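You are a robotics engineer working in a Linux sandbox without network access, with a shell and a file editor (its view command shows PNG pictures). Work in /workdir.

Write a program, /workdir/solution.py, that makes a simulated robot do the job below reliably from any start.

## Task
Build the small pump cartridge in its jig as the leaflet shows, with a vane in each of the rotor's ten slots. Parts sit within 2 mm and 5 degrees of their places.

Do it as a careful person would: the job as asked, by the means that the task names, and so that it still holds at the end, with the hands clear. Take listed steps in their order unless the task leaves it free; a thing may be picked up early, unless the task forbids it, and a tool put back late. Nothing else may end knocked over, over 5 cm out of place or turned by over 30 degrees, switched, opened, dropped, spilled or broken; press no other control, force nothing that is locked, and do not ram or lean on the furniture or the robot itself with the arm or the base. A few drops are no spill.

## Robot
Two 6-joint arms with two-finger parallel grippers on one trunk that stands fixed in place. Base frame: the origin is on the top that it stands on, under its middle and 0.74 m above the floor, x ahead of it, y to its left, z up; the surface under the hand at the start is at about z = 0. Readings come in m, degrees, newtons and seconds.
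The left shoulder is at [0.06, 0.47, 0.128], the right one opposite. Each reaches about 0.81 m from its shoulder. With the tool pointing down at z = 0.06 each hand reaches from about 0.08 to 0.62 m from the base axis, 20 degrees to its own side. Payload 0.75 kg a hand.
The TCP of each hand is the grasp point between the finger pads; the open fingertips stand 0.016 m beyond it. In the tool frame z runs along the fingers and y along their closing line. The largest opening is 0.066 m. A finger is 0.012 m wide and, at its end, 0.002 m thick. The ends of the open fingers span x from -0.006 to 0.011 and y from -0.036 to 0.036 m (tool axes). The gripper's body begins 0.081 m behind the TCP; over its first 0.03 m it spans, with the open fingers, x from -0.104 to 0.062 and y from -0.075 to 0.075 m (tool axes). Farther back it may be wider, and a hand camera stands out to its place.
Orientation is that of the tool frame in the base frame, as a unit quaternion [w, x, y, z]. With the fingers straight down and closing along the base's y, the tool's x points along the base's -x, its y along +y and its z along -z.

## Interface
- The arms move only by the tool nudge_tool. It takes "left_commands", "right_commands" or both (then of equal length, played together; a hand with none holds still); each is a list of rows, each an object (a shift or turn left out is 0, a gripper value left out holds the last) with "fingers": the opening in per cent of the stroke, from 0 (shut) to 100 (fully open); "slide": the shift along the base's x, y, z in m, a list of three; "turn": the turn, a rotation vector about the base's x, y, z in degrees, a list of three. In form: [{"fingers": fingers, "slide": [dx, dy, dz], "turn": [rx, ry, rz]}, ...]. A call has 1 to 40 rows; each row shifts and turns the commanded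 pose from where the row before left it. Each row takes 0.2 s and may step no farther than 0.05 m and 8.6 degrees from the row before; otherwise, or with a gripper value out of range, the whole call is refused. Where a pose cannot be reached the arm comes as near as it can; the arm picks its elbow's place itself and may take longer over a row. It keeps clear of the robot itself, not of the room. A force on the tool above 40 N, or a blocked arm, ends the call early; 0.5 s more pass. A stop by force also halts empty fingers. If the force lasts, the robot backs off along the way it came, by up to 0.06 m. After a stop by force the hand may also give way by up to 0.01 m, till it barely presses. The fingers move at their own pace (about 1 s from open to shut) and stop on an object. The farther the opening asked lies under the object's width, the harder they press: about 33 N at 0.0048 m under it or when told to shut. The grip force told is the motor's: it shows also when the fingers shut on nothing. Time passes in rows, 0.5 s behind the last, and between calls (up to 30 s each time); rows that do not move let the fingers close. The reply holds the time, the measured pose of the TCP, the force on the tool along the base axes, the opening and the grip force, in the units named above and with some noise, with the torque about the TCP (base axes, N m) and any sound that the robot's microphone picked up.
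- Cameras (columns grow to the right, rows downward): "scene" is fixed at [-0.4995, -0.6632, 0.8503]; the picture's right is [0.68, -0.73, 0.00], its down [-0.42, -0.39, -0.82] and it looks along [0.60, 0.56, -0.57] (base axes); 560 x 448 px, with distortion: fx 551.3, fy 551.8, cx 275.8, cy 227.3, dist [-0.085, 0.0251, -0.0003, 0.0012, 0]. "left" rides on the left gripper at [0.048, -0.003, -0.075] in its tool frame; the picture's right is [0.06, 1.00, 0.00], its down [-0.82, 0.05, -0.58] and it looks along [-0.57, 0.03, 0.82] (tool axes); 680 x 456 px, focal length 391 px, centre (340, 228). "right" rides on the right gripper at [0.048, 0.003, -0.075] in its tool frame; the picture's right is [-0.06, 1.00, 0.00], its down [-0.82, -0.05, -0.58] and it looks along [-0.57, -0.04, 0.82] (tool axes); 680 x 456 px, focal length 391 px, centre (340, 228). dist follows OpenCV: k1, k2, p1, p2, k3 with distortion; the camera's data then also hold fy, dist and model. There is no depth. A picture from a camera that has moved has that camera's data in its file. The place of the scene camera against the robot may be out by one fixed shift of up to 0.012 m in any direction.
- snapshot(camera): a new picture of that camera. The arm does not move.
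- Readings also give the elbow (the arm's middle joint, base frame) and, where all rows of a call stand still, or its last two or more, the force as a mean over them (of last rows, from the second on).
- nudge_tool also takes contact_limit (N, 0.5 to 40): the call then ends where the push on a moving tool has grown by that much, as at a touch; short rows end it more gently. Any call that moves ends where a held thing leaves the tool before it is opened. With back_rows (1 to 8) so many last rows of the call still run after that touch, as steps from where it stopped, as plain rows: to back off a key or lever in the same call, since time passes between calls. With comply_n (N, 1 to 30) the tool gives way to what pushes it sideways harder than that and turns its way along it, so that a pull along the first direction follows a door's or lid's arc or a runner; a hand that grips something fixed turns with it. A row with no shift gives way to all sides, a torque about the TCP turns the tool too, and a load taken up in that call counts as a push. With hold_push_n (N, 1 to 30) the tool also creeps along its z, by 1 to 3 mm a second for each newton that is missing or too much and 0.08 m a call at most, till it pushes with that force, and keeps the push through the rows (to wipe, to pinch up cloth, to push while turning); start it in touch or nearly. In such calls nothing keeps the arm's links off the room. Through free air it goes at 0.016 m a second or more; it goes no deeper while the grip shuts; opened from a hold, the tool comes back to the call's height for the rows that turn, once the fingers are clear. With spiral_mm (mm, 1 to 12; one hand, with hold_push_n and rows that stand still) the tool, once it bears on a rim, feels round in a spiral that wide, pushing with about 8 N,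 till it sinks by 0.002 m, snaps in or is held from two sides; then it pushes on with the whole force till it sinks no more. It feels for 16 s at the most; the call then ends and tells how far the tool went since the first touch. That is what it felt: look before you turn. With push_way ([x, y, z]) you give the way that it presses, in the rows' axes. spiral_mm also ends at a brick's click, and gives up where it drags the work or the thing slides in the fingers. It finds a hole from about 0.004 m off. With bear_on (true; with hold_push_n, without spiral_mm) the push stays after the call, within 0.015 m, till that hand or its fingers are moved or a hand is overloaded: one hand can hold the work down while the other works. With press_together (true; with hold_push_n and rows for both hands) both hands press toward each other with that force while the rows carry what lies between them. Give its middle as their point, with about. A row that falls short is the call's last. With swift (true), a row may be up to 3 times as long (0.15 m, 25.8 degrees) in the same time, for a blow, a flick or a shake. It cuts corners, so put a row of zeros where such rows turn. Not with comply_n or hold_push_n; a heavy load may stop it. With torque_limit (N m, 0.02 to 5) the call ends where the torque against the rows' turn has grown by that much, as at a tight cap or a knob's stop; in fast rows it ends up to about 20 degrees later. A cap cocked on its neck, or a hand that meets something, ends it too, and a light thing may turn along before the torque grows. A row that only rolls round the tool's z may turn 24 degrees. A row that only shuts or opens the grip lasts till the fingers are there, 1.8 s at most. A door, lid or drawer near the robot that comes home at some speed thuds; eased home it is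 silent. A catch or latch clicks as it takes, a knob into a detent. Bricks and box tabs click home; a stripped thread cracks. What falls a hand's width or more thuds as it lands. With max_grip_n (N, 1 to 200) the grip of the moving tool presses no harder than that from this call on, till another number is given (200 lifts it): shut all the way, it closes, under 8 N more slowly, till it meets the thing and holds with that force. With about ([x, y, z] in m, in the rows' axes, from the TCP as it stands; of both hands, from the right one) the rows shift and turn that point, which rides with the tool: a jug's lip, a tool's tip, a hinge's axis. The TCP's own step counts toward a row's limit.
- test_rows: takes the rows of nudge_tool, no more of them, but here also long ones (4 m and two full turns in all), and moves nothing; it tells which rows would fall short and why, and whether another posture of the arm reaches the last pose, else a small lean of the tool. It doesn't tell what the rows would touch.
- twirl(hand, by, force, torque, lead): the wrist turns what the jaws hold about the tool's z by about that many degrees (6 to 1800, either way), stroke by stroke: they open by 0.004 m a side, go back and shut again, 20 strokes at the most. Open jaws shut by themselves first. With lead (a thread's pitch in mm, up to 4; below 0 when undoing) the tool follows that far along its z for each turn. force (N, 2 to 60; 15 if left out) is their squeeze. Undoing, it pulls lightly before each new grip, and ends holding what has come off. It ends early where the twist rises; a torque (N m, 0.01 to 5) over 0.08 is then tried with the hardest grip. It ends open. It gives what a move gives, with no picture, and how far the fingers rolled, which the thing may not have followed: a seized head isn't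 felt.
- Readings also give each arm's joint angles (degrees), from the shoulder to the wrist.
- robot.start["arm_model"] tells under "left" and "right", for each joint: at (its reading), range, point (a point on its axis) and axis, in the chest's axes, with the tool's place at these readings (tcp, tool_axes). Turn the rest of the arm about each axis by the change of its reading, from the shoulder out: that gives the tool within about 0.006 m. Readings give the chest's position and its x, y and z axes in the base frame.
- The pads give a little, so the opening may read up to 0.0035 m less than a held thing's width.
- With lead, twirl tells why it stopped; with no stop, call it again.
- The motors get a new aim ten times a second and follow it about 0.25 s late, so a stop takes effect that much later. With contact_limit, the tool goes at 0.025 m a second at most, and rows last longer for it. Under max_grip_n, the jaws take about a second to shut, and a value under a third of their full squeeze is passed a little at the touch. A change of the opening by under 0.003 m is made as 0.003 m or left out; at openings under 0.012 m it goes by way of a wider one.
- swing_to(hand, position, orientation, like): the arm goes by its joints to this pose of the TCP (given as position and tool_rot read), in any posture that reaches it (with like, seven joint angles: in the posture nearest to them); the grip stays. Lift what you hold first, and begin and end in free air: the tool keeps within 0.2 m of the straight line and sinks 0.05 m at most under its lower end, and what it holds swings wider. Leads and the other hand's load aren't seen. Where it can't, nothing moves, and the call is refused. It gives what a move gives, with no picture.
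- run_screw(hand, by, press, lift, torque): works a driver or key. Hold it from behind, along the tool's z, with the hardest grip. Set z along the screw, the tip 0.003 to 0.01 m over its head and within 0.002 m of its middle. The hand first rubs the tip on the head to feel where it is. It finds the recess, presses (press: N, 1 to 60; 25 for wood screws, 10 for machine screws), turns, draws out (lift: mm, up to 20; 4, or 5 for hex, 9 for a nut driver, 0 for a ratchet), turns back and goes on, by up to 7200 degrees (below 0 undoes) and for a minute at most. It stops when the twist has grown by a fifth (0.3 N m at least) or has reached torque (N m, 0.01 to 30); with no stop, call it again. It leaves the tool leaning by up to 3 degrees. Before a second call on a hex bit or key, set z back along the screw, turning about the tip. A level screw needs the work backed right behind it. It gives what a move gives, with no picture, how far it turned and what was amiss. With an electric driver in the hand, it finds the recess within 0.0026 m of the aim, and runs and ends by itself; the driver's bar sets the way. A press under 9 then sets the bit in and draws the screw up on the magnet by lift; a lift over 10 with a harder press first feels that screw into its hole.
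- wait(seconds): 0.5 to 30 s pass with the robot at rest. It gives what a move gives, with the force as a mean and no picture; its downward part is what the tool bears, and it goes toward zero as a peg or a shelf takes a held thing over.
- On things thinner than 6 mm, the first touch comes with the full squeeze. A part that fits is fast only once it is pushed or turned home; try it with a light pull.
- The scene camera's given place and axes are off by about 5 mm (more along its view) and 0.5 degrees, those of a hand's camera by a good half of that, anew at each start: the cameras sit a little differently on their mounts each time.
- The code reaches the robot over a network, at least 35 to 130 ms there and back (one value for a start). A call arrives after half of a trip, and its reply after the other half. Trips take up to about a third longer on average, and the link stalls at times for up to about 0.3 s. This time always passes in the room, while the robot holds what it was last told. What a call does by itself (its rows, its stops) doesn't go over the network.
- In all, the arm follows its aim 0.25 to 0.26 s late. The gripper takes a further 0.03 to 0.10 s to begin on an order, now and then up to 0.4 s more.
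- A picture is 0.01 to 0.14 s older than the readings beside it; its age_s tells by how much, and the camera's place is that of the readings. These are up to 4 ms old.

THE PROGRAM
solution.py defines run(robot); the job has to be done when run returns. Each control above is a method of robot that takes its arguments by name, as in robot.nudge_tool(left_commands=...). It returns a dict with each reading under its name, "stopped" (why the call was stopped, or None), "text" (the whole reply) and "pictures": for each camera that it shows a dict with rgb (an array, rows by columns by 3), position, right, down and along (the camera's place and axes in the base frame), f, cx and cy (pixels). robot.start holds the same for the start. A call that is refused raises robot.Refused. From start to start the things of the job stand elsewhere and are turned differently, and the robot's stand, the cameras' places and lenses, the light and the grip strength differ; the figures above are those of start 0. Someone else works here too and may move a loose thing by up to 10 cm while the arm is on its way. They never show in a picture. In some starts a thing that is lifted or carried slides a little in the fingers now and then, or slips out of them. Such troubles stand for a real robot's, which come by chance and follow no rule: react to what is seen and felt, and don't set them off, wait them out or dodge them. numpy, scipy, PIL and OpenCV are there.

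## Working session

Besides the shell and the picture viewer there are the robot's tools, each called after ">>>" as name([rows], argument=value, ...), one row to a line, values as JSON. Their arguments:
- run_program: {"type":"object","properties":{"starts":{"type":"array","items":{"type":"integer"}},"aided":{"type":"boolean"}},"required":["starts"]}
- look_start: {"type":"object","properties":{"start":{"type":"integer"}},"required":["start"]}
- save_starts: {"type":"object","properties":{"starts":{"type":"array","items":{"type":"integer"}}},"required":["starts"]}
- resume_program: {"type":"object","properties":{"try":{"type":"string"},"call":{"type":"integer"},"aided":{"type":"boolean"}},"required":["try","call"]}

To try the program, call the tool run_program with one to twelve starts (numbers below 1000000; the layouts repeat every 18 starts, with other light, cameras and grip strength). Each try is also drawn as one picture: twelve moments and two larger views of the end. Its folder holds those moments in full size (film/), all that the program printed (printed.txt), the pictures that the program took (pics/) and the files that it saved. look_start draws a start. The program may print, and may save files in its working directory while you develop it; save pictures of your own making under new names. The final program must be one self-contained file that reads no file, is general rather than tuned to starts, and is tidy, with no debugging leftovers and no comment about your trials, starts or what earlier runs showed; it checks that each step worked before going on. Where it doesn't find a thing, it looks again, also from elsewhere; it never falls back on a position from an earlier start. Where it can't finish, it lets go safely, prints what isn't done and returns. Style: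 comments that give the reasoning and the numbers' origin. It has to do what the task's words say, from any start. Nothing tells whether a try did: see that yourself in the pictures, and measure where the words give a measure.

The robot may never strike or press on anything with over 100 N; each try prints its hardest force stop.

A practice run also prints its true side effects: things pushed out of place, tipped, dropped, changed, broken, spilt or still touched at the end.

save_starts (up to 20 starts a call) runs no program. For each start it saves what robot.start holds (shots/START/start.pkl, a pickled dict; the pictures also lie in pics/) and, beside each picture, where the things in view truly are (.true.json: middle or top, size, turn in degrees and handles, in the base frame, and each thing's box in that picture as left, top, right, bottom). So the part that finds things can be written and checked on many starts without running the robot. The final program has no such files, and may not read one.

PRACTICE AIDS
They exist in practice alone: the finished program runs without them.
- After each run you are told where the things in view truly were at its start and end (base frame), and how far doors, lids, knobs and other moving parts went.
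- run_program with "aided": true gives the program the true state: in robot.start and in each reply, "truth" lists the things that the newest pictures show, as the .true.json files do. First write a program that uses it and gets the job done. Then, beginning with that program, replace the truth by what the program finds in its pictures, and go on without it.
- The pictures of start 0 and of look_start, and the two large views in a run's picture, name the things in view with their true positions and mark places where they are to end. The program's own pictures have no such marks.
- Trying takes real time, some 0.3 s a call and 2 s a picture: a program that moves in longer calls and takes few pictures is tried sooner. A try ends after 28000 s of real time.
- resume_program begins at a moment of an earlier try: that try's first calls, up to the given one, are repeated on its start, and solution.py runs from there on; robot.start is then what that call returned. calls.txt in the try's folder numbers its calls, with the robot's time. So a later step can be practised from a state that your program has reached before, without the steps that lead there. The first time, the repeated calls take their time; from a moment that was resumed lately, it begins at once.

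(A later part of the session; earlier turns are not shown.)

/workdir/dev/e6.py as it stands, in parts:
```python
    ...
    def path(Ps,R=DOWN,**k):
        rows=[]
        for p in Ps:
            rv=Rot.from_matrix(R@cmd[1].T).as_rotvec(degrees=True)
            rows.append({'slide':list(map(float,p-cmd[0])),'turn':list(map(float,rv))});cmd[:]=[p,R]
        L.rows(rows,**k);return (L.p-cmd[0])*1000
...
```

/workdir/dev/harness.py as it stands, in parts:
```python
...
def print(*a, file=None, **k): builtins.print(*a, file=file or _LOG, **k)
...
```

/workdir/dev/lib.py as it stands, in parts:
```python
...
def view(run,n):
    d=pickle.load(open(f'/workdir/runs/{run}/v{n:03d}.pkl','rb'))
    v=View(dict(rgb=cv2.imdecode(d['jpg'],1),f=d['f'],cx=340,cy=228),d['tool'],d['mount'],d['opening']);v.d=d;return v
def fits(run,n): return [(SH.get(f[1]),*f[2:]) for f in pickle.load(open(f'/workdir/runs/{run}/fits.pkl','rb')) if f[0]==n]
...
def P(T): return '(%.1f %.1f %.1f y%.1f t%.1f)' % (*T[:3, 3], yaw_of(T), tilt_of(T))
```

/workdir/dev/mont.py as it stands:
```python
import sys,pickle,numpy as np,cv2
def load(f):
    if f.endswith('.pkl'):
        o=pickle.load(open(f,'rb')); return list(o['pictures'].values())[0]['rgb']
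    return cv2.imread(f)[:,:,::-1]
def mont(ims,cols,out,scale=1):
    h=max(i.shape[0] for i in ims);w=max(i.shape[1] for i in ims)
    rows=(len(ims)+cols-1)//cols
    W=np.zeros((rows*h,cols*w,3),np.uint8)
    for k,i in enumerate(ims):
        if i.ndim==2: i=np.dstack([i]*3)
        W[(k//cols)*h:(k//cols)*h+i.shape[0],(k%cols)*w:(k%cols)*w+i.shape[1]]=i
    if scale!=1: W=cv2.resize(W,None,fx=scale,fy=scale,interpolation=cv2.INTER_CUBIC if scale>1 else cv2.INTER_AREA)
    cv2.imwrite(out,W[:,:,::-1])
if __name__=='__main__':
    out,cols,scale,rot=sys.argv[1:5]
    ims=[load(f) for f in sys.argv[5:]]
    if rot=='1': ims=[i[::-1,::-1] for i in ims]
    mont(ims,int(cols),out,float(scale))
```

```bash
cd /workdir && cat dev/build.sh; ls dev; cat dev/harness.py 2>/dev/null | head -150; cat dev/x7.py; cat dev/x9.py; cat dev/sum.sh
```

```text
#!/bin/sh
# build.sh            -> final program;  build.sh dev [extra.py] -> with the harness
cd /workdir
if [ "$1" = dev ]; then shift; cat src/*.py dev/harness.py "$@" > solution.py; else cat src/*.py | grep -v '#D$' > solution.py; fi
python3 -c "compile(open('solution.py').read(),'s','exec')"
base.py
build.sh
cover.pkl
crop.py
e1.py
e2.py
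e3.py
e4.py
e5.py
e6.py
e7.py
ed.py
finger.pkl
g1.py
g2.py
g3.py
g4.py
g5.py
g6.py
geo.py
harness.py
i1.py
i2.py
i3.py
i4.py
id.pkl
layouts.py
lib.py
mont.py
plate.pkl
plot.py
ring.pkl
rotor.pkl
s1.py
s2.py
s3.py
show.py
stat.py
sum.sh
t1.py
t2.py
t3.py
t4.py
t5.py
t6.py
t7.py
u1.py
u2.py
u3.py
u4.py
vs.py
x1.py
x2.py
x3.py
x4.py
x5.py
x6.py
x7.py
x8.py
x9.py

# ---- DEV HARNESS (not in the final program)
import pickle, time, traceback
np.set_printoptions(linewidth=200, suppress=True, precision=2)
import builtins
_LOG = open('log.txt', 'a', buffering=1)
def print(*a, file=None, **k): builtins.print(*a, file=file or _LOG, **k)
DEV = dict(n=0, calls=0, verbose=1)
_look = Arm.look
def _dev_look(self):
    v = _look(self); DEV['n'] += 1; v.n = DEV['n']; v.side = self.side
    pickle.dump(dict(jpg=cv2.imencode('.png', v.rgb.astype(np.uint8))[1], f=v.focal, tool=v.tool, mount=self.mount, opening=self.opening, side=self.side,
                     reading=self.reading, angles=self.angles, t=self.reply['time_s']), open('v%03d.pkl' % v.n, 'wb'))
    return v
Arm.look = _dev_look
FITS = []
def P(T): return '(%.1f %.1f %.1f y%.1f t%.1f)' % (*T[:3, 3], yaw_of(T), tilt_of(T))
def PT(T): return '(%.1f %.1f %.1f)' % tuple(T[:3, 3])
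_depth = [0]
def _wrap(name):
    orig = getattr(View, name)
    def f(self, shape, *a, **k):
        _depth[0] += 1
        try: s = orig(self, shape, *a, **k)
        finally: _depth[0] -= 1
        if not _depth[0]:
            n = getattr(self, 'n', 0); others = k.get('others', a[2] if name == 'fit' and len(a) > 2 else a[4] if name == 'find' and len(a) > 4 else ()); FITS.append((n, shape.name, s.pose, s.score, self.outline(shape, s.pose, others)[1].astype(np.float32)))
            pickle.dump(FITS, open('fits.pkl', 'wb'))
            if DEV['verbose']: print(' v%d %s %s %s sc %.2f n%d' % (n, name, shape.name, P(s.pose), s.score, s.seen))
        return s
    setattr(View, name, f)
_wrap('fit'); _wrap('find')
_note = Arm.note
MOVES = []
def _dev_note(self, reply):
    _note(self, reply); DEV['calls'] += 1
    with open('moves.txt', 'a') as f:
        print('%d t%.1f %s %s F%s w%.1f g%.0f %s' % (DEV['calls'], reply['time_s'], self.side[0], PT(self.pose), np.round(self.force), self.opening, reply[self.side + '_grip_force'], DEV.pop('sent', '')), file=f)
    extra = {k: v for k, v in reply.items() if 'sound' in k or 'heard' in k}
    if self.stopped or extra: print(' !! t%.1f' % reply['time_s'], self.side, self.stopped, extra, PT(self.pose))
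Arm.note = _dev_note
_play = Arm.play
def _dev_play(self, twists, opening=None, rest=1):
    options=''
    DEV['sent'] = 'sent %d %s %s %s' % (len(twists), np.round(np.sum(twists, 0), 1) if len(twists) else '', '' if opening is None else 'op%.1f' % opening, options or '')
    return _play(self, twists, opening, rest)
Arm.play = _dev_play
def save_state(b, name):
    d = dict(places=b.places, built={k: v[1] for k, v in b.built.items()}, stock=b.stock, empty=b.empty, active=b.active.side,
             arms=[dict(offsets=a.offsets, mount=a.mount, lead=a.lead, jig=a.jig, mount_known=a.mount_known) for a in b.arms])
    pickle.dump(d, open(name + '.pkl', 'wb')); print('STATE', name, 'time', b.active.reply['time_s'])
def load_state(b, path):
    d = pickle.load(open(path, 'rb')); S = {s.name: s for s in (ROTOR, FILLED_RING, COVER)}
    b.places, b.stock, b.empty = d["places"], d["stock"], d["empty"]; b.built = {k: (S[k], v) for k, v in d['built'].items()}
    for a, s in zip(b.arms, d['arms']):
        a.__dict__.update(s)
        if a.side == d['active']: b.active = a
def fix_start(robot, s):
    st = pickle.load(open('/workdir/shots/%d/start.pkl' % s, 'rb'))
    for k in st: robot.start.setdefault(k, st[k])
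    robot.start['pictures'] = st['pictures']
# ---- injected drops
import random
DROP = dict(rate=None, left=0, rng=random.Random(), tag='')
_play2 = Arm.play
def truth(robot, word):
    for cam in ('scene',):
        for t in robot.snapshot(camera=cam).get('truth', []):
            if word in t['name'] and (word != 'vane' or t['name'] == 'small vane' and (t['tilt'] > 8 or not 0.019 < t['centre'][2] < 0.023 and abs(t['centre'][2] - .049) > .002)):
                print('TRUTH', t['name'], np.array(t['centre']) * 1000, 'yaw', t['yaw'], 'tilt', t['tilt'])
def _drop_play(self, twists, opening=None, rest=1):
    if self.holding and opening is None and DROP['left'] > 0 and len(twists):
        t = DROP['rng'].expovariate(DROP['rate']) / 0.2
        if t < len(twists) + 5:
            n = min(int(t), len(twists)); DROP['left'] -= 1; w = self.opening
            _play2(self, list(twists[:n]), None, 0) if n else None
            print('DROP', DROP['tag'], PT(self.pose), 'jig', PT(self.jig))
            _play2(self, [], max(w + 4, 12.5), 3); p = self.reading
            if w > 11: _play2(self, [np.r_[0, 0, 6, 0, 0, 0]] * 3, None, 1)
            truth(self.robot, DROP['tag'])
            raise Slip('it slipped out of the fingers')
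    return _play2(self, twists, opening, rest)
Arm.play = _drop_play

def run(robot):
    b=Assembler(robot)
    try:
        DEV['verbose']=0
        b.survey([JIG,ROTOR,RING,COVER,BLOCK]);print({k:P(v) for k,v in b.places.items()})
        DEV['verbose']=1
        b.build_in('rotor');b.build_in('ring');b.active.play([]);save_state(b,'ringed')
        b.fit_vanes();b.active.play([]);save_state(b,'vaned')
        b.build_in('cover')
        print('DONE time',b.active.reply['time_s'],time.process_time())
    except Exception:
        print(traceback.format_exc())
        try:
            a=b.active;a.holding=0;a.look();p=a.pose[:3,3]*[1,1,0]
            for v in b.views_of(a,p,(250,300)): pass
        except Exception: print(traceback.format_exc())

def run(robot):
    b=Assembler(robot)
    try:
        DEV['verbose']=0
        b.survey([JIG,ROTOR,RING,COVER,BLOCK]);print({k:P(v) for k,v in b.places.items()})
        DEV['verbose']=1
        for name in PARTS:
            DROP.update(rate=1/12,left=1,tag=name)
            try: b.build_in(name)
            except Trouble as e: print('The end:',e);break
        print('DONE time',b.active.reply['time_s'],time.process_time())
    except Exception:
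        print(traceback.format_exc())
#!/bin/sh
for d in /workdir/runs/$1_start*; do echo "== $(basename $d) $(grep -c '!!' $d/log.txt) stops, $(grep -c '^VANE' $d/log.txt) picks, $(grep -c '  entry' $d/log.txt) entries"; grep -h 'left the tool\|^DROP\|^TRUTH\|EMPTY\|^The \|^A vane\|DONE\|Trouble\|Slip\|Error\|Stopped\|STATION' $d/log.txt | grep -v 'raise ' | cut -c1-150 | uniq -c | cut -c6-; done
```

```bash
cd /workdir && cat runs/025_start40/log.txt | cut -c1-220 | tail -30; ls runs/025_start40; cat runs/025_start40/printed.txt | head; cat dev/show.py; cat dev/layouts.py | head -40; cat dev/lib.py | head -60
```

```text
 v0 fit fingers (4.0 -2.2 -2.2 y-0.0 t0.2) sc 0.97 n114
 v0 fit fingers (-0.6 -0.4 -3.9 y-0.1 t0.2) sc 0.96 n114
Traceback (most recent call last):
  File "solution.py", line 1554, in run
    b.survey([JIG,ROTOR,RING,COVER,BLOCK]);print({k:P(v) for k,v in b.places.items()})
    ~~~~~~~~^^^^^^^^^^^^^^^^^^^^^^^^^^^^^^
  File "solution.py", line 905, in survey
    raise Trouble("cannot find the " + ", ".join(shape.name for shape in missing))
<run_path>.Trouble: cannot find the cover

calls.txt
film
film.png
fits.pkl
log.txt
moves.txt
pics
printed.txt
solution.py
v001.pkl
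v002.pkl
v003.pkl
v004.pkl
v005.pkl
v006.pkl
v007.pkl
v008.pkl
v009.pkl
v010.pkl
v011.pkl
v012.pkl
v013.pkl
v014.pkl
v015.pkl
v016.pkl
"""show.py cols scale [box] run:n,n,n run:n ... (n with r suffix: raw)"""
from lib import *
cols=int(sys.argv[1]);sc=float(sys.argv[2]);ims=[];box=(0,0,680,456)
for a in sys.argv[3:]:
    if ':' not in a: box=tuple(map(int,a.split(',')));continue
    run,ns=a.split(':')
    for n in ns.split(','):
        raw=n.endswith('r');n=int(n.rstrip('r'));v=view(run,n);F=[] if raw else fits(run,n)
        im=overlay(v,[f[3] if len(f)>3 else f[:2] for f in F],sc,box);cv2.putText(im,str(n),(4,16),0,.55,(255,0,255),2);ims.append(im)
mont(ims,cols,'/workdir/pics/m1.png')
import json,glob
def layout(s):
    d={};V=[]
    for f in sorted(glob.glob(f'/workdir/shots/{s}/**/*.true.json',recursive=True)):
        for t in json.load(open(f))['things']:
            if t['name']=='small vane':
                if t['centre'] not in [v['centre'] for v in V]: V.append(t)
            else: d[t['name']]=t
    return d,V
if __name__=='__main__':
    for s in range(18):
        d,V=layout(s)
        print(s,' | '.join(f"{k.split()[-1]} {int(1000*v['centre'][0])},{int(1000*v['centre'][1])} {v.get('yaw'):.0f}" for k,v in sorted(d.items())),len(V))
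"""offline helpers: loads the src files into one namespace"""
import sys,glob,pickle,time; sys.path.insert(0,'/workdir/dev')
for _f in sorted(glob.glob('/workdir/src/[a-y]_*.py')): exec(compile(open(_f).read(),_f,'exec'))
from mont import mont
np.set_printoptions(linewidth=200,suppress=True,precision=2)
def rd(r,h):
    w,x,y,z=r[h+'_tool_rot'];return pose(np.array(r[h+'_position'])*1000,Rotation.from_quat([x,y,z,w]).as_matrix())
def nominal(h):
    s=1 if h=='left' else -1
    al=unit(np.array([-.5738,.0345*s,.8183]));ri=np.array([.06*s,.9982,0]);ri=unit(ri-al*(ri@al))
    return pose([47.6,-2.9*s,-75.7],np.array([ri,np.cross(al,ri),al]).T)
def overlay(v,items,s=2,box=None,rot180=True):
    L=[it if isinstance(it,np.ndarray) else (v.outline(it[0],it[1],it[2] if len(it)>2 else ())[1]) for it in items]
    uv=np.vstack(L+[np.zeros((0,2))])
    if box is None and len(uv): lo=np.maximum(uv.min(0)-12,0).astype(int);hi=np.minimum(uv.max(0)+12,[679,455]).astype(int)
    else: box=box or (0,0,680,456);lo,hi=np.array(box[:2]),np.array(box[2:])
    im=cv2.resize(v.rgb[lo[1]:hi[1],lo[0]:hi[0]].astype(np.uint8),None,fx=s,fy=s,interpolation=cv2.INTER_CUBIC).copy()
    for k,u_ in enumerate(L):
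        for u in u_: cv2.circle(im,tuple(np.round(((u-lo+.5)*s-.5)*16).astype(int)),10 if s<3 else 14,[(255,0,0),(0,255,0),(255,255,0),(255,0,255),(0,255,255)][k%5],-1,cv2.LINE_AA,4)
    return im[::-1,::-1].copy() if rot180 else im
SH={s.name:s for s in(JIG,ROTOR,RING,COVER,BLOCK,VANE)}
def view(run,n):
    d=pickle.load(open(f'/workdir/runs/{run}/v{n:03d}.pkl','rb'))
    v=View(dict(rgb=cv2.imdecode(d['jpg'],1),f=d['f'],cx=340,cy=228),d['tool'],d['mount'],d['opening']);v.d=d;return v
def fits(run,n): return [(SH.get(f[1]),*f[2:]) for f in pickle.load(open(f'/workdir/runs/{run}/fits.pkl','rb')) if f[0]==n]
def PT(T): return '(%.1f %.1f %.1f)' % tuple(T[:3, 3])
def P(T): return '(%.1f %.1f %.1f y%.1f t%.1f)' % (*T[:3, 3], yaw_of(T), tilt_of(T))
```

```bash
cd /workdir && tail -40 runs/025_start52/log.txt | cut -c1-200; echo; grep -v '^ v\|feel\|sink' runs/025_start47/log.txt | cut -c1-220
```

```text
 v63 find cover (197.0 208.5 52.5 y-34.6 t14.0) sc 0.10 n300
 v63 find cover (154.8 165.0 65.6 y-29.8 t13.2) sc 0.11 n324
 v63 find cover (204.2 205.5 29.1 y-59.8 t9.6) sc 0.13 n317
 v63 find cover (169.6 169.2 10.0 y-26.1 t13.0) sc 0.17 n323
 v63 find cover (183.1 184.1 83.2 y20.2 t21.2) sc 0.15 n320
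 v63 find cover (188.5 210.3 58.8 y-50.3 t11.2) sc 0.12 n317
 v63 find cover (176.9 164.9 30.3 y-1.5 t27.5) sc 0.11 n320
 v63 find cover (208.0 200.5 31.2 y-30.7 t23.3) sc 0.11 n320
askew (169.6 169.2 10.0 y-26.1 t13.0) 0.17053556813113674 323
 v64 find cover (189.8 176.6 -7.1 y43.0 t0.5) sc 0.20 n321
 v64 find cover (185.6 206.1 12.9 y-34.2 t10.6) sc 0.18 n313
 v64 find cover (189.1 194.1 15.4 y24.6 t24.4) sc 0.17 n320
 v64 find cover (188.1 218.2 21.8 y-30.3 t10.7) sc 0.15 n291
 v64 find cover (182.7 224.4 25.0 y-20.5 t18.3) sc 0.13 n289
 v64 find cover (181.0 210.7 18.5 y33.1 t18.1) sc 0.16 n302
 v64 find cover (188.0 237.0 37.6 y22.6 t10.3) sc 0.13 n303
 v64 find cover (183.6 191.6 7.5 y-0.6 t15.5) sc 0.18 n324
 v64 find cover (188.8 189.1 10.8 y53.9 t14.0) sc 0.17 n324
 v64 find cover (188.4 223.2 37.6 y48.2 t6.0) sc 0.14 n322
 v64 find cover (166.5 169.7 89.5 y-20.7 t42.1) sc 0.15 n320
 v64 find cover (164.1 159.9 85.9 y11.7 t38.3) sc 0.12 n322
 v64 find cover (184.5 237.7 38.5 y35.3 t9.6) sc 0.15 n296
 v64 find cover (164.6 119.2 70.1 y84.7 t35.4) sc 0.22 n326
 v64 find cover (183.4 252.4 47.7 y-81.6 t22.6) sc 0.09 n297
 v64 find cover (184.5 184.5 -2.5 y-39.8 t10.1) sc 0.21 n317
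 v64 find cover (162.7 107.2 65.1 y-52.1 t37.2) sc 0.23 n323
 v64 find cover (168.8 173.2 93.7 y87.8 t44.0) sc 0.16 n324
 v64 find cover (165.2 180.5 92.9 y73.3 t38.6) sc 0.15 n321
 v64 find cover (190.0 191.0 0.5 y-40.7 t9.1) sc 0.20 n303
 v64 find cover (186.4 175.1 -4.5 y-38.6 t15.5) sc 0.17 n323
askew (162.7 107.2 65.1 y-52.1 t37.2) 0.22863954248179694 323
 v65 find cover (152.5 -30.2 6.1 y42.4 t4.1) sc 0.29 n326
 v66 find cover (187.8 186.1 15.5 y38.5 t0.4) sc 0.61 n323
 v66 find jig (187.5 185.6 -5.0 y-9.2 t0.7) sc 0.25 n420
 v66 find ring (188.0 186.9 -5.2 y38.4 t0.3) sc 0.56 n311
PLAN cover 23.153094477357126 left 0 lean 18.0
 v67 find cover (188.3 186.2 15.8 y39.0 t1.0) sc 0.49 n228
The cover: it is no longer where it was.
The end: the cover could not be built in
DONE time 566.1 87.465548907

{'left base': '(60.0 469.9 0.0 y0.0 t0.0)', 'right base': '(60.0 -470.1 0.0 y0.0 t0.0)', 'mast': '(0.0 0.0 0.0 y0.0 t0.0)', 'jig': '(244.3 128.7 3.5 y3.0 t0.0)', 'rotor': '(159.3 321.4 -9.2 y-7.2 t0.0)', 'cover': '(392.6
PLAN rotor 6.140159726019515 left 342.0 lean 0.0
at grasp [-0.71 -1.   -0.32 -0.27  0.46 -0.16]
held [ 1.19 -0.18 -0.87  1.27 -1.9   0.68]
DROP rotor (268.4 158.0 114.6) jig (273.0 158.4 2.8)
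TRUTH slotted rotor [270. 150.  49.] yaw -87.0 tilt 0
The rotor: it slipped out of the fingers.
SEATED rotor (0.8 0.2 32.6 y-14.8 t0.6) 0.72244061947223
PLAN ring 9.91295339528773 left 180 lean 0.0
at grasp [ 0.67  0.03  1.04  0.3  -0.02  0.09]
held [ 1.68 -0.05 -0.32 -0.25  0.09 -2.06]
DROP ring (268.6 199.1 131.5) jig (272.9 158.7 3.4)
TRUTH small cam ring [272. 151.  88.] yaw -92.0 tilt 6
The ring: it slipped out of the fingers.
SEATED ring (1.0 1.5 69.5 y-2.0 t3.7) 0.6271731539141258
SEATED ring (-0.2 2.6 69.2 y-2.4 t6.2) 0.6840410928556253
SEATED ring (0.4 2.7 69.7 y-2.6 t5.5) 0.460564314638191
askew (272.5 160.5 72.5 y-0.9 t6.4) 0.6484265407902443 303
PLAN ring 8.540940127749254 left 360 lean 0.0
at grasp [-0.6  -0.24  0.42 -0.09  0.02 -0.4 ]
 !! t268.4 left stopped in row 2 (left hand): the force on the tool passed its limit at 40 N (the readings are from after the stop); the commanded pose is now the measured one {} (239.3 153.1 122.3)
The ring: stopped in row 2 (left hand): the force on the tool passed its limit at 40 N (the readings are from after the stop); the commanded pose is now the measured one.
SEATED ring (0.3 -0.4 29.4 y7.3 t0.5) 0.581148265355908
PLAN cover 43.71799570776937 left 0 lean 0.0
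at grasp [-0.92 -0.22 -1.24 -0.09  0.21  0.41]
held [-0.08  0.38 -0.8  -0.01 -0.1   0.83]
held [ 0.04  0.02 -0.01  0.   -0.11  0.02]
  entry [ 0.03 -0.07  2.3   0.1  -0.32 -0.26]
DROP cover (276.7 159.7 96.9) jig (273.4 158.2 0.8)
TRUTH inlet cover [270. 150.  80.] yaw 97.0 tilt 0
The cover: it slipped out of the fingers.
SEATED cover (-0.9 0.9 67.1 y0.3 t0.9) 0.6377726151481964
DONE time 331.2 22.137424711
```

```bash
cd /workdir && python3 dev/layouts.py 2>/dev/null | head -20; python3 dev/show.py 4 0.55 025_start40:1r,2r,3r,4r,5r,6r,7r,8r,9r,10r,11r,12r,13r,14r,15r,16r; python3 - <<'E'
import sys; sys.path.insert(0,'dev')
from lib import *
for f in pickle.load(open('runs/025_start40/fits.pkl','rb')):
    if f[1] in('cover',) or f[3]>.5: print(f[0],f[1],P(f[2]),round(f[3],2),len(f[4]))
E
```

```text
0 cover 390,47 22 | leaflet 573,87 -91 | plate 270,50 -90 | rotor 333,179 109 | ring 122,123 135 | block 193,-118 -71 10
1 cover 397,178 62 | leaflet 605,-26 -91 | plate 270,50 -90 | rotor 461,345 -161 | ring 206,384 45 | block 129,-11 -94 0
2 cover 279,340 -89 | leaflet 525,127 -105 | plate 270,150 -90 | rotor 63,178 92 | ring 438,478 107 | block 308,-15 -91 10
3 cover 349,207 50 | leaflet 544,85 -93 | plate 220,150 -90 | rotor 201,313 138 | ring 319,413 97 | block 142,-4 -69 10
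4 cover 396,193 -159 | leaflet 589,-92 -90 | lid 620,560 -80 | can 620,560 -80 | rotor 412,-72 -142 | ring 237,174 100 | block 198,-204 -62 9
5 cover 293,291 155 | leaflet 535,79 -71 | plate 270,150 -90 | rotor 40,198 -147 | ring 302,461 -63 | block 245,-80 -67 10
6 gloves 620,-480 -98 | cover 421,179 174 | leaflet 604,-55 -91 | plate 270,50 -90 | rotor 291,164 -179 | ring 256,321 -69 | block 148,-114 -128 5
7 cover 388,67 162 | leaflet 560,144 -90 | plate 270,150 -90 | rotor 146,233 161 | ring 365,338 65 | block 140,39 -115 10
8 gloves 620,-480 -98 | cover 410,244 -157 | leaflet 534,-99 -103 | plate 270,50 -90 | rotor 301,160 -8 | ring 135,329 -84 | block 160,-137 -122 8
9 gloves 620,-380 -98 | cover 102,220 -139 | leaflet 599,46 -88 | plate 270,150 -90 | rotor 401,178 77 | ring 341,398 -104 | block 257,-91 -69 2
10 cover 348,115 25 | leaflet 515,-229 -85 | lid 570,510 -80 | can 570,510 -80 | rotor 317,-75 -81 | ring 65,143 -80 | block 108,-229 -110 7
11 cover 417,143 173 | leaflet 586,65 -89 | plate 270,150 -90 | rotor 195,345 -82 | ring 302,509 72 | block 235,-15 -93 10
12 cover 387,82 -99 | leaflet 584,142 -84 | plate 270,150 -90 | rotor 263,272 156 | ring 93,148 167 | block 242,-86 -121 10
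13 cover 457,316 -124 | leaflet 496,-128 -97 | plate 270,50 -90 | rotor 91,81 -116 | ring 251,240 156 | block 260,-174 -91 10
14 gloves 570,-430 -98 | cover 50,153 161 | leaflet 554,48 -91 | plate 220,100 -90 | rotor 348,165 -52 | ring 330,306 -48 | block 231,-116 -105 0
15 gloves 620,-480 -98 | cover 414,302 -167 | leaflet 548,-64 -91 | plate 270,50 -90 | rotor 128,49 19 | ring 226,189 147 | block 353,-126 -71 8
16 gloves 520,-530 -98 | cover 260,134 -101 | lid 520,560 -80 | can 520,560 -80 | rotor 309,13 10 | ring 293,378 -160 10
17 cover 368,197 -119 | leaflet 551,-22 -87 | plate 270,50 -90 | rotor 197,288 168 | ring 127,77 71 | block 205,-136 -78 10
0 fingers (4.0 -2.2 -2.2 y-0.0 t0.2) 0.97 114
0 fingers (-0.6 -0.4 -3.9 y-0.1 t0.2) 0.96 114
1 ring (240.6 174.6 0.1 y7.9 t1.1) 0.76 189
1 cover (230.3 196.5 1.8 y-79.8 t3.5) 0.29 247
1 cover (230.4 196.0 2.3 y-80.1 t3.3) 0.3 249
2 cover (384.6 256.2 -4.7 y-72.4 t3.6) 0.16 300
3 jig (266.3 9.7 2.9 y1.9 t1.3) 0.83 425
3 rotor (412.1 -55.7 -0.2 y3.1 t1.1) 0.61 289
3 cover (275.0 23.2 -0.6 y-47.8 t7.4) 0.22 323
3 block (201.5 -195.4 -1.8 y29.8 t1.6) 0.72 152
4 cover (276.1 20.6 2.2 y34.8 t5.3) 0.2 325
5 cover (282.6 5.9 -0.6 y-28.8 t3.8) 0.18 229
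5 block (200.0 -193.3 2.8 y29.9 t1.1) 0.74 287
6 cover (280.6 32.2 -4.8 y8.7 t5.9) 0.19 323
7 cover (162.8 -150.9 -0.7 y8.0 t2.6) 0.12 272
8 cover (406.9 -46.3 -15.7 y67.8 t4.3) 0.2 326
9 cover (207.7 -223.9 -4.4 y0.9 t1.3) 0.11 317
10 cover (257.4 12.7 4.4 y-29.3 t6.5) 0.18 246
11 cover (385.6 177.7 -4.7 y-64.7 t1.8) 0.21 309
12 cover (31.4 -26.3 6.4 y17.4 t5.0) 0.16 293
13 cover (-66.2 -4.4 -0.3 y-79.0 t2.5) 0.19 314
14 cover (230.6 -250.0 4.6 y-87.9 t1.8) 0.15 304
15 cover (548.3 -214.3 0.8 y41.8 t3.5) 0.24 268
16 cover (212.0 -257.9 3.0 y-59.2 t3.1) 0.1 252
```

View /workdir/pics/m1.png

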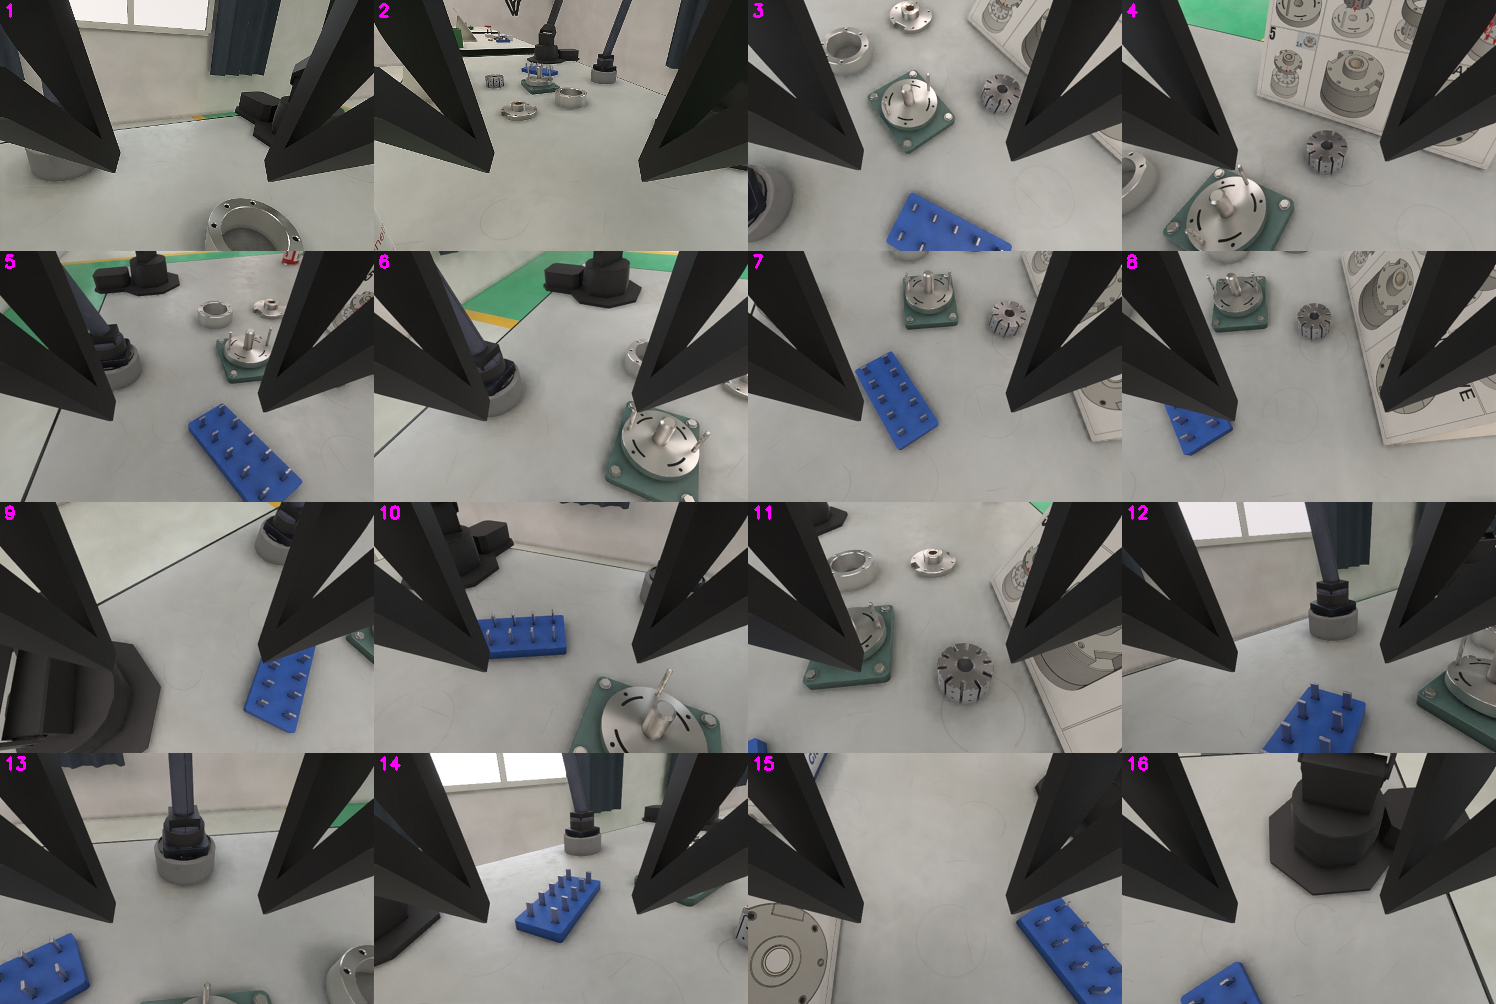

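```bash
cd /workdir && head -30 runs/025_start40/moves.txt | cut -c1-200; head -20 runs/025_start40/calls.txt | cut -c1-250; python3 - <<'E'
import sys; sys.path.insert(0,'dev')
from lib import *
for n in (1,2):
    v=view('025_start40',n);print(v.d['angles'],P(v.tool))
E
```

```text
1 t0.0 l (288.3 -2.7 225.5) F[ 0. -0. -1.] w65.9 g0 
2 t0.0 r (296.7 -432.8 286.5) F[ 0. -1.  0.] w65.9 g0 
3 t1.1 r (296.6 -432.8 286.4) F[2. 0. 2.] w65.9 g0 sent 0   
4 t2.8 r (250.5 -389.5 239.8) F[4. 1. 3.] w65.9 g0 sent 4 [-46.6  42.8 -46.4   0.2  -0.5   0. ]  
5 t3.6 l (288.4 -2.6 225.4) F[ 1.  0. -1.] w65.9 g0 sent 0   
6 t12.3 l (276.7 69.2 176.7) F[ 11. -16.   4.] w65.9 g0 sent 46 [ -13.6   76.6  -45.2  -29.3   52.2 -200.9] op66.0 
7 t14.4 l (274.2 73.1 174.7) F[ 11. -16.   3.] w65.9 g0 
8 t15.2 l (274.3 73.1 174.7) F[ 10. -16.   3.] w65.9 g0 sent 0   
9 t22.9 l (486.1 636.1 184.6) F[-7. -4. -5.] w65.9 g0 sent 26 [211.7 561.7   5.5  -1.6  -2.6  90.2] op66.0 
10 t23.8 l (486.2 636.1 184.8) F[-5. -3. -4.] w65.9 g0 sent 0   
11 t25.7 l (486.2 636.2 185.1) F[-5. -3. -4.] w65.9 g0 sent 0   
12 t33.7 l (251.9 390.1 248.2) F[ 5. -2.  3.] w65.9 g0 sent 36 [-236.2 -246.2   54.9   43.3   -2.7  113.9]  
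13 t34.6 r (249.1 -389.5 239.3) F[ 2. -0. -1.] w65.9 g0 sent 0   
14 t38.3 r (215.2 -138.0 259.6) F[-4. -7. -5.] w65.9 g0 sent 14 [-35.6 254.3  22.   -4.8   8.7  59.9] op66.0 
15 t39.1 r (215.3 -138.0 259.6) F[-4. -7. -5.] w65.9 g0 sent 0   
16 t42.7 r (269.0 -102.4 225.3) F[4. 9. 4.] w65.9 g0 sent 8 [ 54.9  30.8 -27.8  14.3 -14.9 -29. ] op66.0 
17 t43.5 r (269.0 -102.6 225.3) F[3. 9. 3.] w65.9 g0 sent 0   
18 t47.6 r (126.8 -274.6 242.1) F[2. 5. 2.] w65.9 g0 sent 13 [-144.3 -171.1    6.5    1.4    0.9   59.3] op66.0 
19 t48.5 r (126.7 -274.7 242.0) F[2. 4. 4.] w65.9 g0 sent 0   
20 t51.6 r (194.8 -113.8 227.2) F[-4. -6. -4.] w65.9 g0 sent 8 [ 70.5 164.9 -10.2  -1.   -0.9  30.3] op66.0 
21 t52.5 r (194.8 -113.7 227.3) F[-3. -6. -3.] w65.9 g0 sent 0   
22 t55.7 r (257.7 -288.5 262.1) F[5. 5. 2.] w65.9 g0 sent 9 [  59.9 -180.1   34.   -19.1   -6.   -29.7] op66.0 
23 t56.6 r (257.7 -288.6 262.1) F[4. 5. 2.] w65.9 g0 sent 0   
24 t59.0 r (380.3 -294.6 260.2) F[-7. -5. -6.] w65.9 g0 sent 6 [127.   -5.2  -0.8  -0.2  -0.3  -0.4] op66.0 
25 t59.9 r (380.4 -294.6 260.3) F[-6. -4. -5.] w65.9 g0 sent 0   
26 t63.9 r (147.7 -347.7 265.8) F[1. 4. 3.] w65.9 g0 sent 13 [-235.2  -51.9    1.     0.1    0.    60. ] op66.0 
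27 t64.7 r (147.7 -347.7 265.7) F[1. 4. 3.] w65.9 g0 sent 0   
28 t69.7 r (318.6 -59.5 176.6) F[ -7. -11.  -3.] w65.9 g0 sent 15 [172.3 289.6 -83.7  -0.6  22.3  59.1] op66.0 
29 t70.6 r (318.7 -59.5 176.6) F[ -6. -10.  -3.] w65.9 g0 sent 0   
30 t77.1 r (377.7 -138.6 174.8) F[8. 8. 0.] w65.9 g0 sent 26 [  57.6  -80.8    5.4    4.9   -3.7 -119.8] op66.0 
1 1.1 s nudge_tool
2 2.8 s nudge_tool
3 3.6 s nudge_tool
4 12.3 s nudge_tool
5 14.4 s nudge_tool
6 15.2 s nudge_tool
7 15.4 s snapshot
8 22.9 s nudge_tool
9 23.8 s nudge_tool
10 23.9 s snapshot
11 25.7 s nudge_tool
12 33.7 s nudge_tool
13 34.6 s nudge_tool
14 38.3 s nudge_tool
15 39.1 s nudge_tool
16 39.3 s snapshot
17 42.7 s nudge_tool
18 43.5 s nudge_tool
19 43.7 s snapshot
20 47.6 s nudge_tool
[  56.7   41.9   41.4   13.5  124.4 -148.2] (274.3 73.1 174.7 y141.2 t149.6)
[ -27.5   39.2   43.3   16.5  120.3 -142.5] (486.2 636.1 184.8 y-120.5 t152.3)
```

>>> save_starts(starts=[40])

```text
shots/40: start.pkl, pics/000_scene.true.json, pics/000_right.true.json, pics/000_left.true.json
```

```bash
cd /workdir && cat dev/t3.py; python3 - <<'E'
import sys; sys.path.insert(0,'dev')
from lib import *
for s in (4,40):
    st=pickle.load(open(f'shots/{s}/start.pkl','rb'))
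    for h in('left','right'):
        m=st['arm_model'][h];print(s,h,m['at'],m['range'],m['tcp'])
        print(np.array(m['axis']).round(2).tolist())
E
```

```text
from lib import *
from layouts import layout
class R: start=pickle.load(open('/workdir/shots/0/start.pkl','rb'))
JIGS={4:(270,0),10:(220,-50),16:(170,0)}
def bench(s,cls=None):
    d,V=layout(s);b=(cls or Builder)(R);b.active=b.arms[0]
    for k,n in(('jig','outlet plate'),('rotor','slotted rotor'),('ring','small cam ring'),('cover','inlet cover'),('block','vane block')):
        if n in d: b.places[k]=level(np.r_[d[n]['centre'][:2],0]*1000,d[n]['yaw']+(0 if k=='rotor' else 90))
    if s in JIGS: b.places['jig']=level((*JIGS[s],0),0)
    if s==16: b.places['block']=level((79,-150,0),6)
    return b
def desc(b,p):
    pl=b.plan(p)
    if pl.arm is None: return p.shape.name+' NONE'
    G=b.places[p.shape.name]@pl.grasp;H=b.places['jig']@level(UP*p.seat,pl.turn)@pl.grasp
    q=[pl.arm.chain.solve(at_height(T,150)) for T in(G,H)]
    return '%s %s c%3.0f lean%3.0f el %3.0f %3.0f'%(p.shape.name,pl.arm.side[0],pl.cost,np.degrees(np.arcsin(-G[2,0])),q[0][2],q[1][2])
def one(s):
    b=bench(s);out=[];t=time.time()
    for n,p in PARTS.items():
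        out.append(desc(b,p));del b.places[n]
    return '%2d '%s+' | '.join(out)+' %.1fs'%(time.time()-t)
if __name__=='__main__':
  from multiprocessing import Pool
  for l in Pool(6).map(one,range(18)): print(l)
4 left [-0.03, -2.33, 0.0, 79.35, -0.15, 103.91, -0.27] [[-175.0, 175.0], [-104.0, 70.0], [0.0, 0.0], [2.0, 178.0], [-175.0, 175.0], [-105.0, 126.0], [-175.0, 175.0]] [0.3965, 0.4707, 0.1699]
[[0.0, 0.0, -1.0], [-0.0, 1.0, 0.0], [0.0, 0.0, 0.0], [-0.0, 1.0, 0.0], [-0.97, -0.0, -0.22], [-0.0, 1.0, 0.0], [0.02, -0.0, 1.0]]
4 right [24.55, -12.91, 0.0, 89.53, -0.05, 104.16, 24.48] [[-175.0, 175.0], [-104.0, 70.0], [0.0, 0.0], [2.0, 178.0], [-175.0, 175.0], [-105.0, 126.0], [-175.0, 175.0]] [0.315, -0.3537, 0.1755]
[[0.0, 0.0, 1.0], [-0.42, 0.91, 0.0], [0.0, 0.0, 0.0], [-0.42, 0.91, 0.0], [0.88, 0.4, 0.23], [-0.42, 0.91, -0.0], [-0.01, -0.01, -1.0]]
40 left [64.19, 49.46, 0.0, 11.08, 0.09, 120.34, 63.89] [[-175.0, 175.0], [-104.0, 70.0], [0.0, 0.0], [2.0, 178.0], [-175.0, 175.0], [-105.0, 126.0], [-175.0, 175.0]] [0.2883, -0.0026, 0.0976]
[[0.0, 0.0, -1.0], [0.9, 0.44, 0.0], [0.0, 0.0, 0.0], [0.9, 0.44, 0.0], [-0.38, 0.78, -0.49], [0.9, 0.43, -0.0], [0.01, -0.01, 1.0]]
40 right [9.05, -21.24, 0.0, 100.29, -0.12, 101.49, 8.93] [[-175.0, 175.0], [-104.0, 70.0], [0.0, 0.0], [2.0, 178.0], [-175.0, 175.0], [-105.0, 126.0], [-175.0, 175.0]] [0.2967, -0.4327, 0.1585]
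[[0.0, 0.0, 1.0], [-0.16, 0.99, 0.0], [0.0, 0.0, 0.0], [-0.16, 0.99, 0.0], [0.97, 0.15, 0.19], [-0.16, 0.99, -0.0], [-0.01, -0.0, -1.0]]
```

```bash
cd /workdir && python3 - <<'E'
import json
d=json.load(open('shots/40/pics/000_scene.true.json'))
print({k:(v if k!='things' else len(v)) for k,v in d.items()})
for t in d['things']: print(t)
E
cat runs/024_start15/printed.txt | head -40; ls start0 start0/pics
```

```text
{'time_s': 0.0, 'things': 16}
{'name': 'slotted rotor', 'centre': [0.412, -0.072, 0.017], 'size': [0.062, 0.062, 0.034], 'yaw': -142.0, 'tilt': 0, 'foot_top_z': [0.0, 0.034], 'box': [328, 208, 362, 244]}
{'name': 'small cam ring', 'centre': [0.237, 0.174, 0.017], 'size': [0.092, 0.092, 0.034], 'yaw': 100.0, 'tilt': 0, 'foot_top_z': [0.0, 0.034], 'box': [178, 166, 225, 210]}
{'name': 'inlet cover', 'centre': [0.396, 0.193, 0.014], 'size': [0.088, 0.092, 0.028], 'yaw': -159.0, 'tilt': 0, 'foot_top_z': [0.0, 0.028], 'box': [239, 139, 279, 172]}
{'name': 'small vane', 'centre': [0.153, -0.16, 0.021], 'size': [0.01, 0.003, 0.034], 'yaw': 28.0, 'tilt': 0, 'foot_top_z': [0.004, 0.038], 'box': [258, 319, 262, 331]}
{'name': 'small vane', 'centre': [0.167, -0.186, 0.021], 'size': [0.01, 0.003, 0.034], 'yaw': 28.0, 'tilt': 0, 'foot_top_z': [0.004, 0.038], 'box': [275, 327, 278, 339]}
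{'name': 'small vane', 'centre': [0.181, -0.213, 0.021], 'size': [0.01, 0.003, 0.034], 'yaw': 28.0, 'tilt': 0, 'foot_top_z': [0.004, 0.038], 'box': [291, 334, 295, 346]}
{'name': 'small vane', 'centre': [0.195, -0.239, 0.021], 'size': [0.01, 0.003, 0.034], 'yaw': 28.0, 'tilt': 0, 'foot_top_z': [0.004, 0.038], 'box': [308, 341, 312, 354]}
{'name': 'small vane', 'centre': [0.209, -0.266, 0.021], 'size': [0.01, 0.003, 0.034], 'yaw': 28.0, 'tilt': 0, 'foot_top_z': [0.004, 0.038], 'box': [324, 349, 329, 361]}
{'name': 'small vane', 'centre': [0.187, -0.142, 0.021], 'size': [0.01, 0.003, 0.034], 'yaw': 28.0, 'tilt': 0, 'foot_top_z': [0.004, 0.038], 'box': [269, 302, 272, 313]}
{'name': 'small vane', 'centre': [0.201, -0.168, 0.021], 'size': [0.01, 0.003, 0.034], 'yaw': 28.0, 'tilt': 0, 'foot_top_z': [0.004, 0.038], 'box': [284, 309, 288, 320]}
{'name': 'small vane', 'centre': [0.215, -0.195, 0.021], 'size': [0.01, 0.003, 0.034], 'yaw': 28.0, 'tilt': 0, 'foot_top_z': [0.004, 0.038], 'box': [300, 316, 305, 328]}
{'name': 'small vane', 'centre': [0.229, -0.221, 0.021], 'size': [0.01, 0.003, 0.034], 'yaw': 28.0, 'tilt': 0, 'foot_top_z': [0.004, 0.038], 'box': [317, 323, 321, 334]}
{'name': 'small vane', 'centre': [0.243, -0.248, 0.021], 'size': [0.01, 0.003, 0.034], 'yaw': 28.0, 'tilt': 0, 'foot_top_z': [0.004, 0.038], 'box': [333, 330, 338, 342]}
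{'name': 'outlet plate', 'centre': [0.27, 0.0, 0.041], 'size': [0.092, 0.092, 0.069], 'yaw': -90.0, 'tilt': 0, 'foot_top_z': [0.006, 0.075], 'box': [239, 206, 288, 254]}
{'name': 'vane block', 'centre': [0.198, -0.204, 0.008], 'size': [0.154, 0.072, 0.016], 'yaw': -62.0, 'tilt': 0, 'foot_top_z': [0.0, 0.016], 'box': [248, 300, 348, 374]}
{'name': 'leaflet', 'centre': [0.589, -0.092, 0.133], 'size': [0.42, 0.193, 0.265], 'yaw': -90.0, 'tilt': 0, 'foot_top_z': [0.0, 0.265], 'box': [317, 29, 567, 289]}
start0:
pics

start0/pics:
000_left.json
000_left.png
000_right.json
000_right.png
000_scene.json
000_scene.png
```

View /workdir/runs/024_start15/film.png

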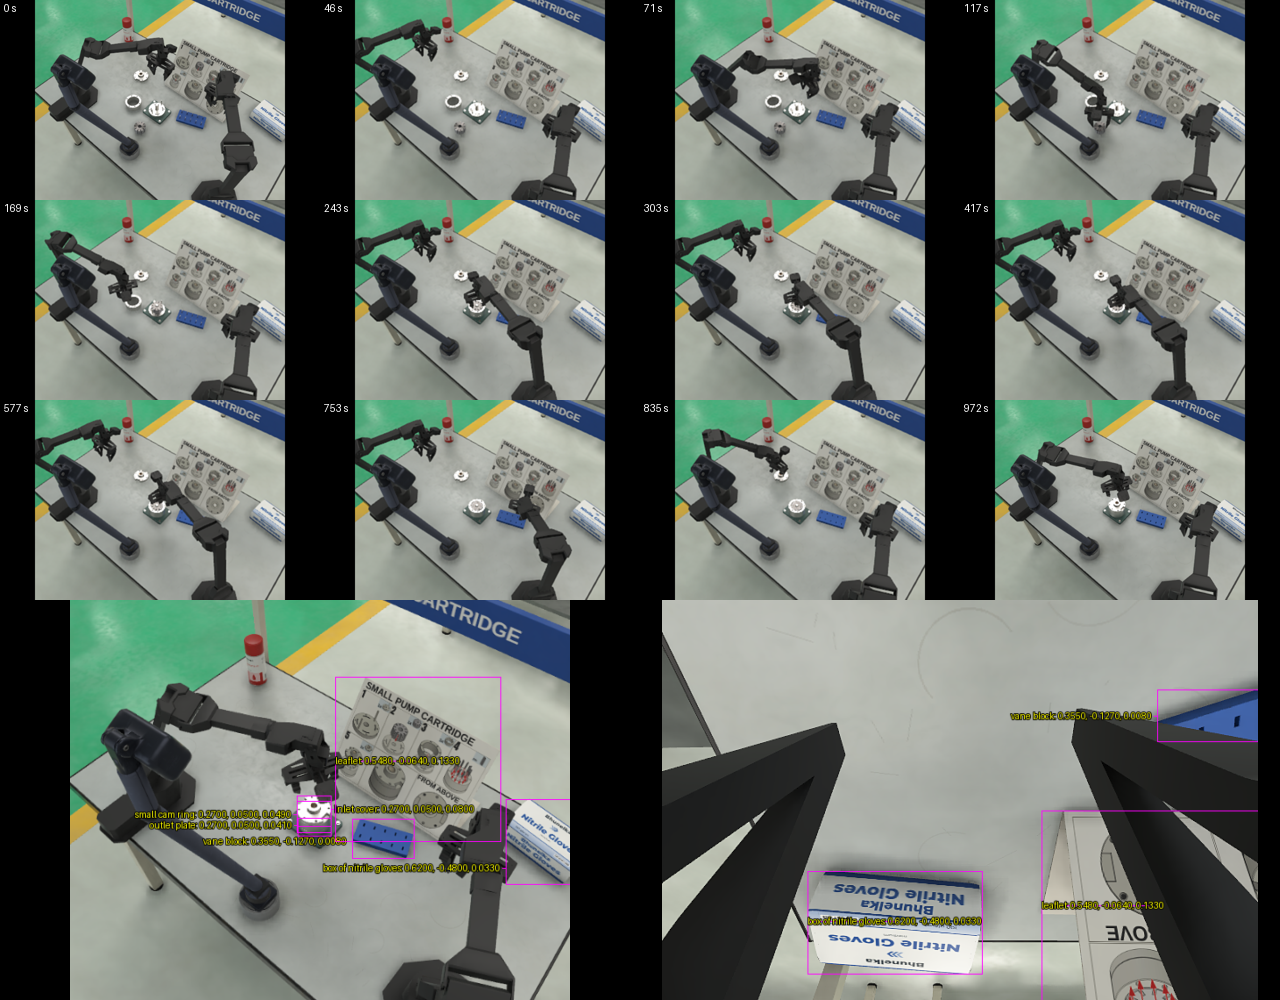

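```bash
cd /workdir && ls pics | head -50; ls runs | sed 's/_start.*//' | uniq -c | tr '\n' ' '; ls runs/001_*/pics runs/002_*/pics | head -60
```

```text
m1.png
m2.png
scenes0.png
scenes1.png
      1 002       1 003       2 004       2 005       1 006       1 007       1 008       6 009       1 010       1 011       1 012       2 013       1 014       2 015       2 016       2 017       3 018       2 019       3 020      12 021       1 022       1 023      12 024      12 025 runs/002_start0/pics:
000_left.json
000_left.png
000_right.json
000_right.png
000_scene.json
000_scene.png
003_left.json
003_left.png
005_left.json
005_left.png
008_left.json
008_left.png
010_left.json
010_left.png
012_left.json
012_left.png
014_left.json
014_left.png
017_left.json
017_left.png
019_left.json
019_left.png
023_left.json
023_left.png
025_left.json
025_left.png
028_left.json
028_left.png
031_left.json
031_left.png
034_left.json
034_left.png
036_left.json
036_left.png
040_left.json
040_left.png
042_left.json
042_left.pngls: cannot access 'runs/001_*/pics': No such file or directory
```

```bash
cd /workdir && python3 - <<'E'
import sys,glob; sys.path.insert(0,'dev')
from mont import mont
import cv2
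ims=[]
fs=sorted(glob.glob('runs/002_start0/pics/*_left.png'))+sorted(glob.glob('runs/002_start0/pics/*_right.png'))
for f in fs[:24]:
    im=cv2.imread(f)[::-1,::-1,::-1].copy();im=cv2.resize(im,None,fx=.33,fy=.33,interpolation=cv2.INTER_AREA);cv2.putText(im,f.split('/')[-1][:6],(4,16),0,.5,(255,0,255),2);ims.append(im)
mont(ims,6,'pics/m1.png')
E
```

```text
(no output)
```

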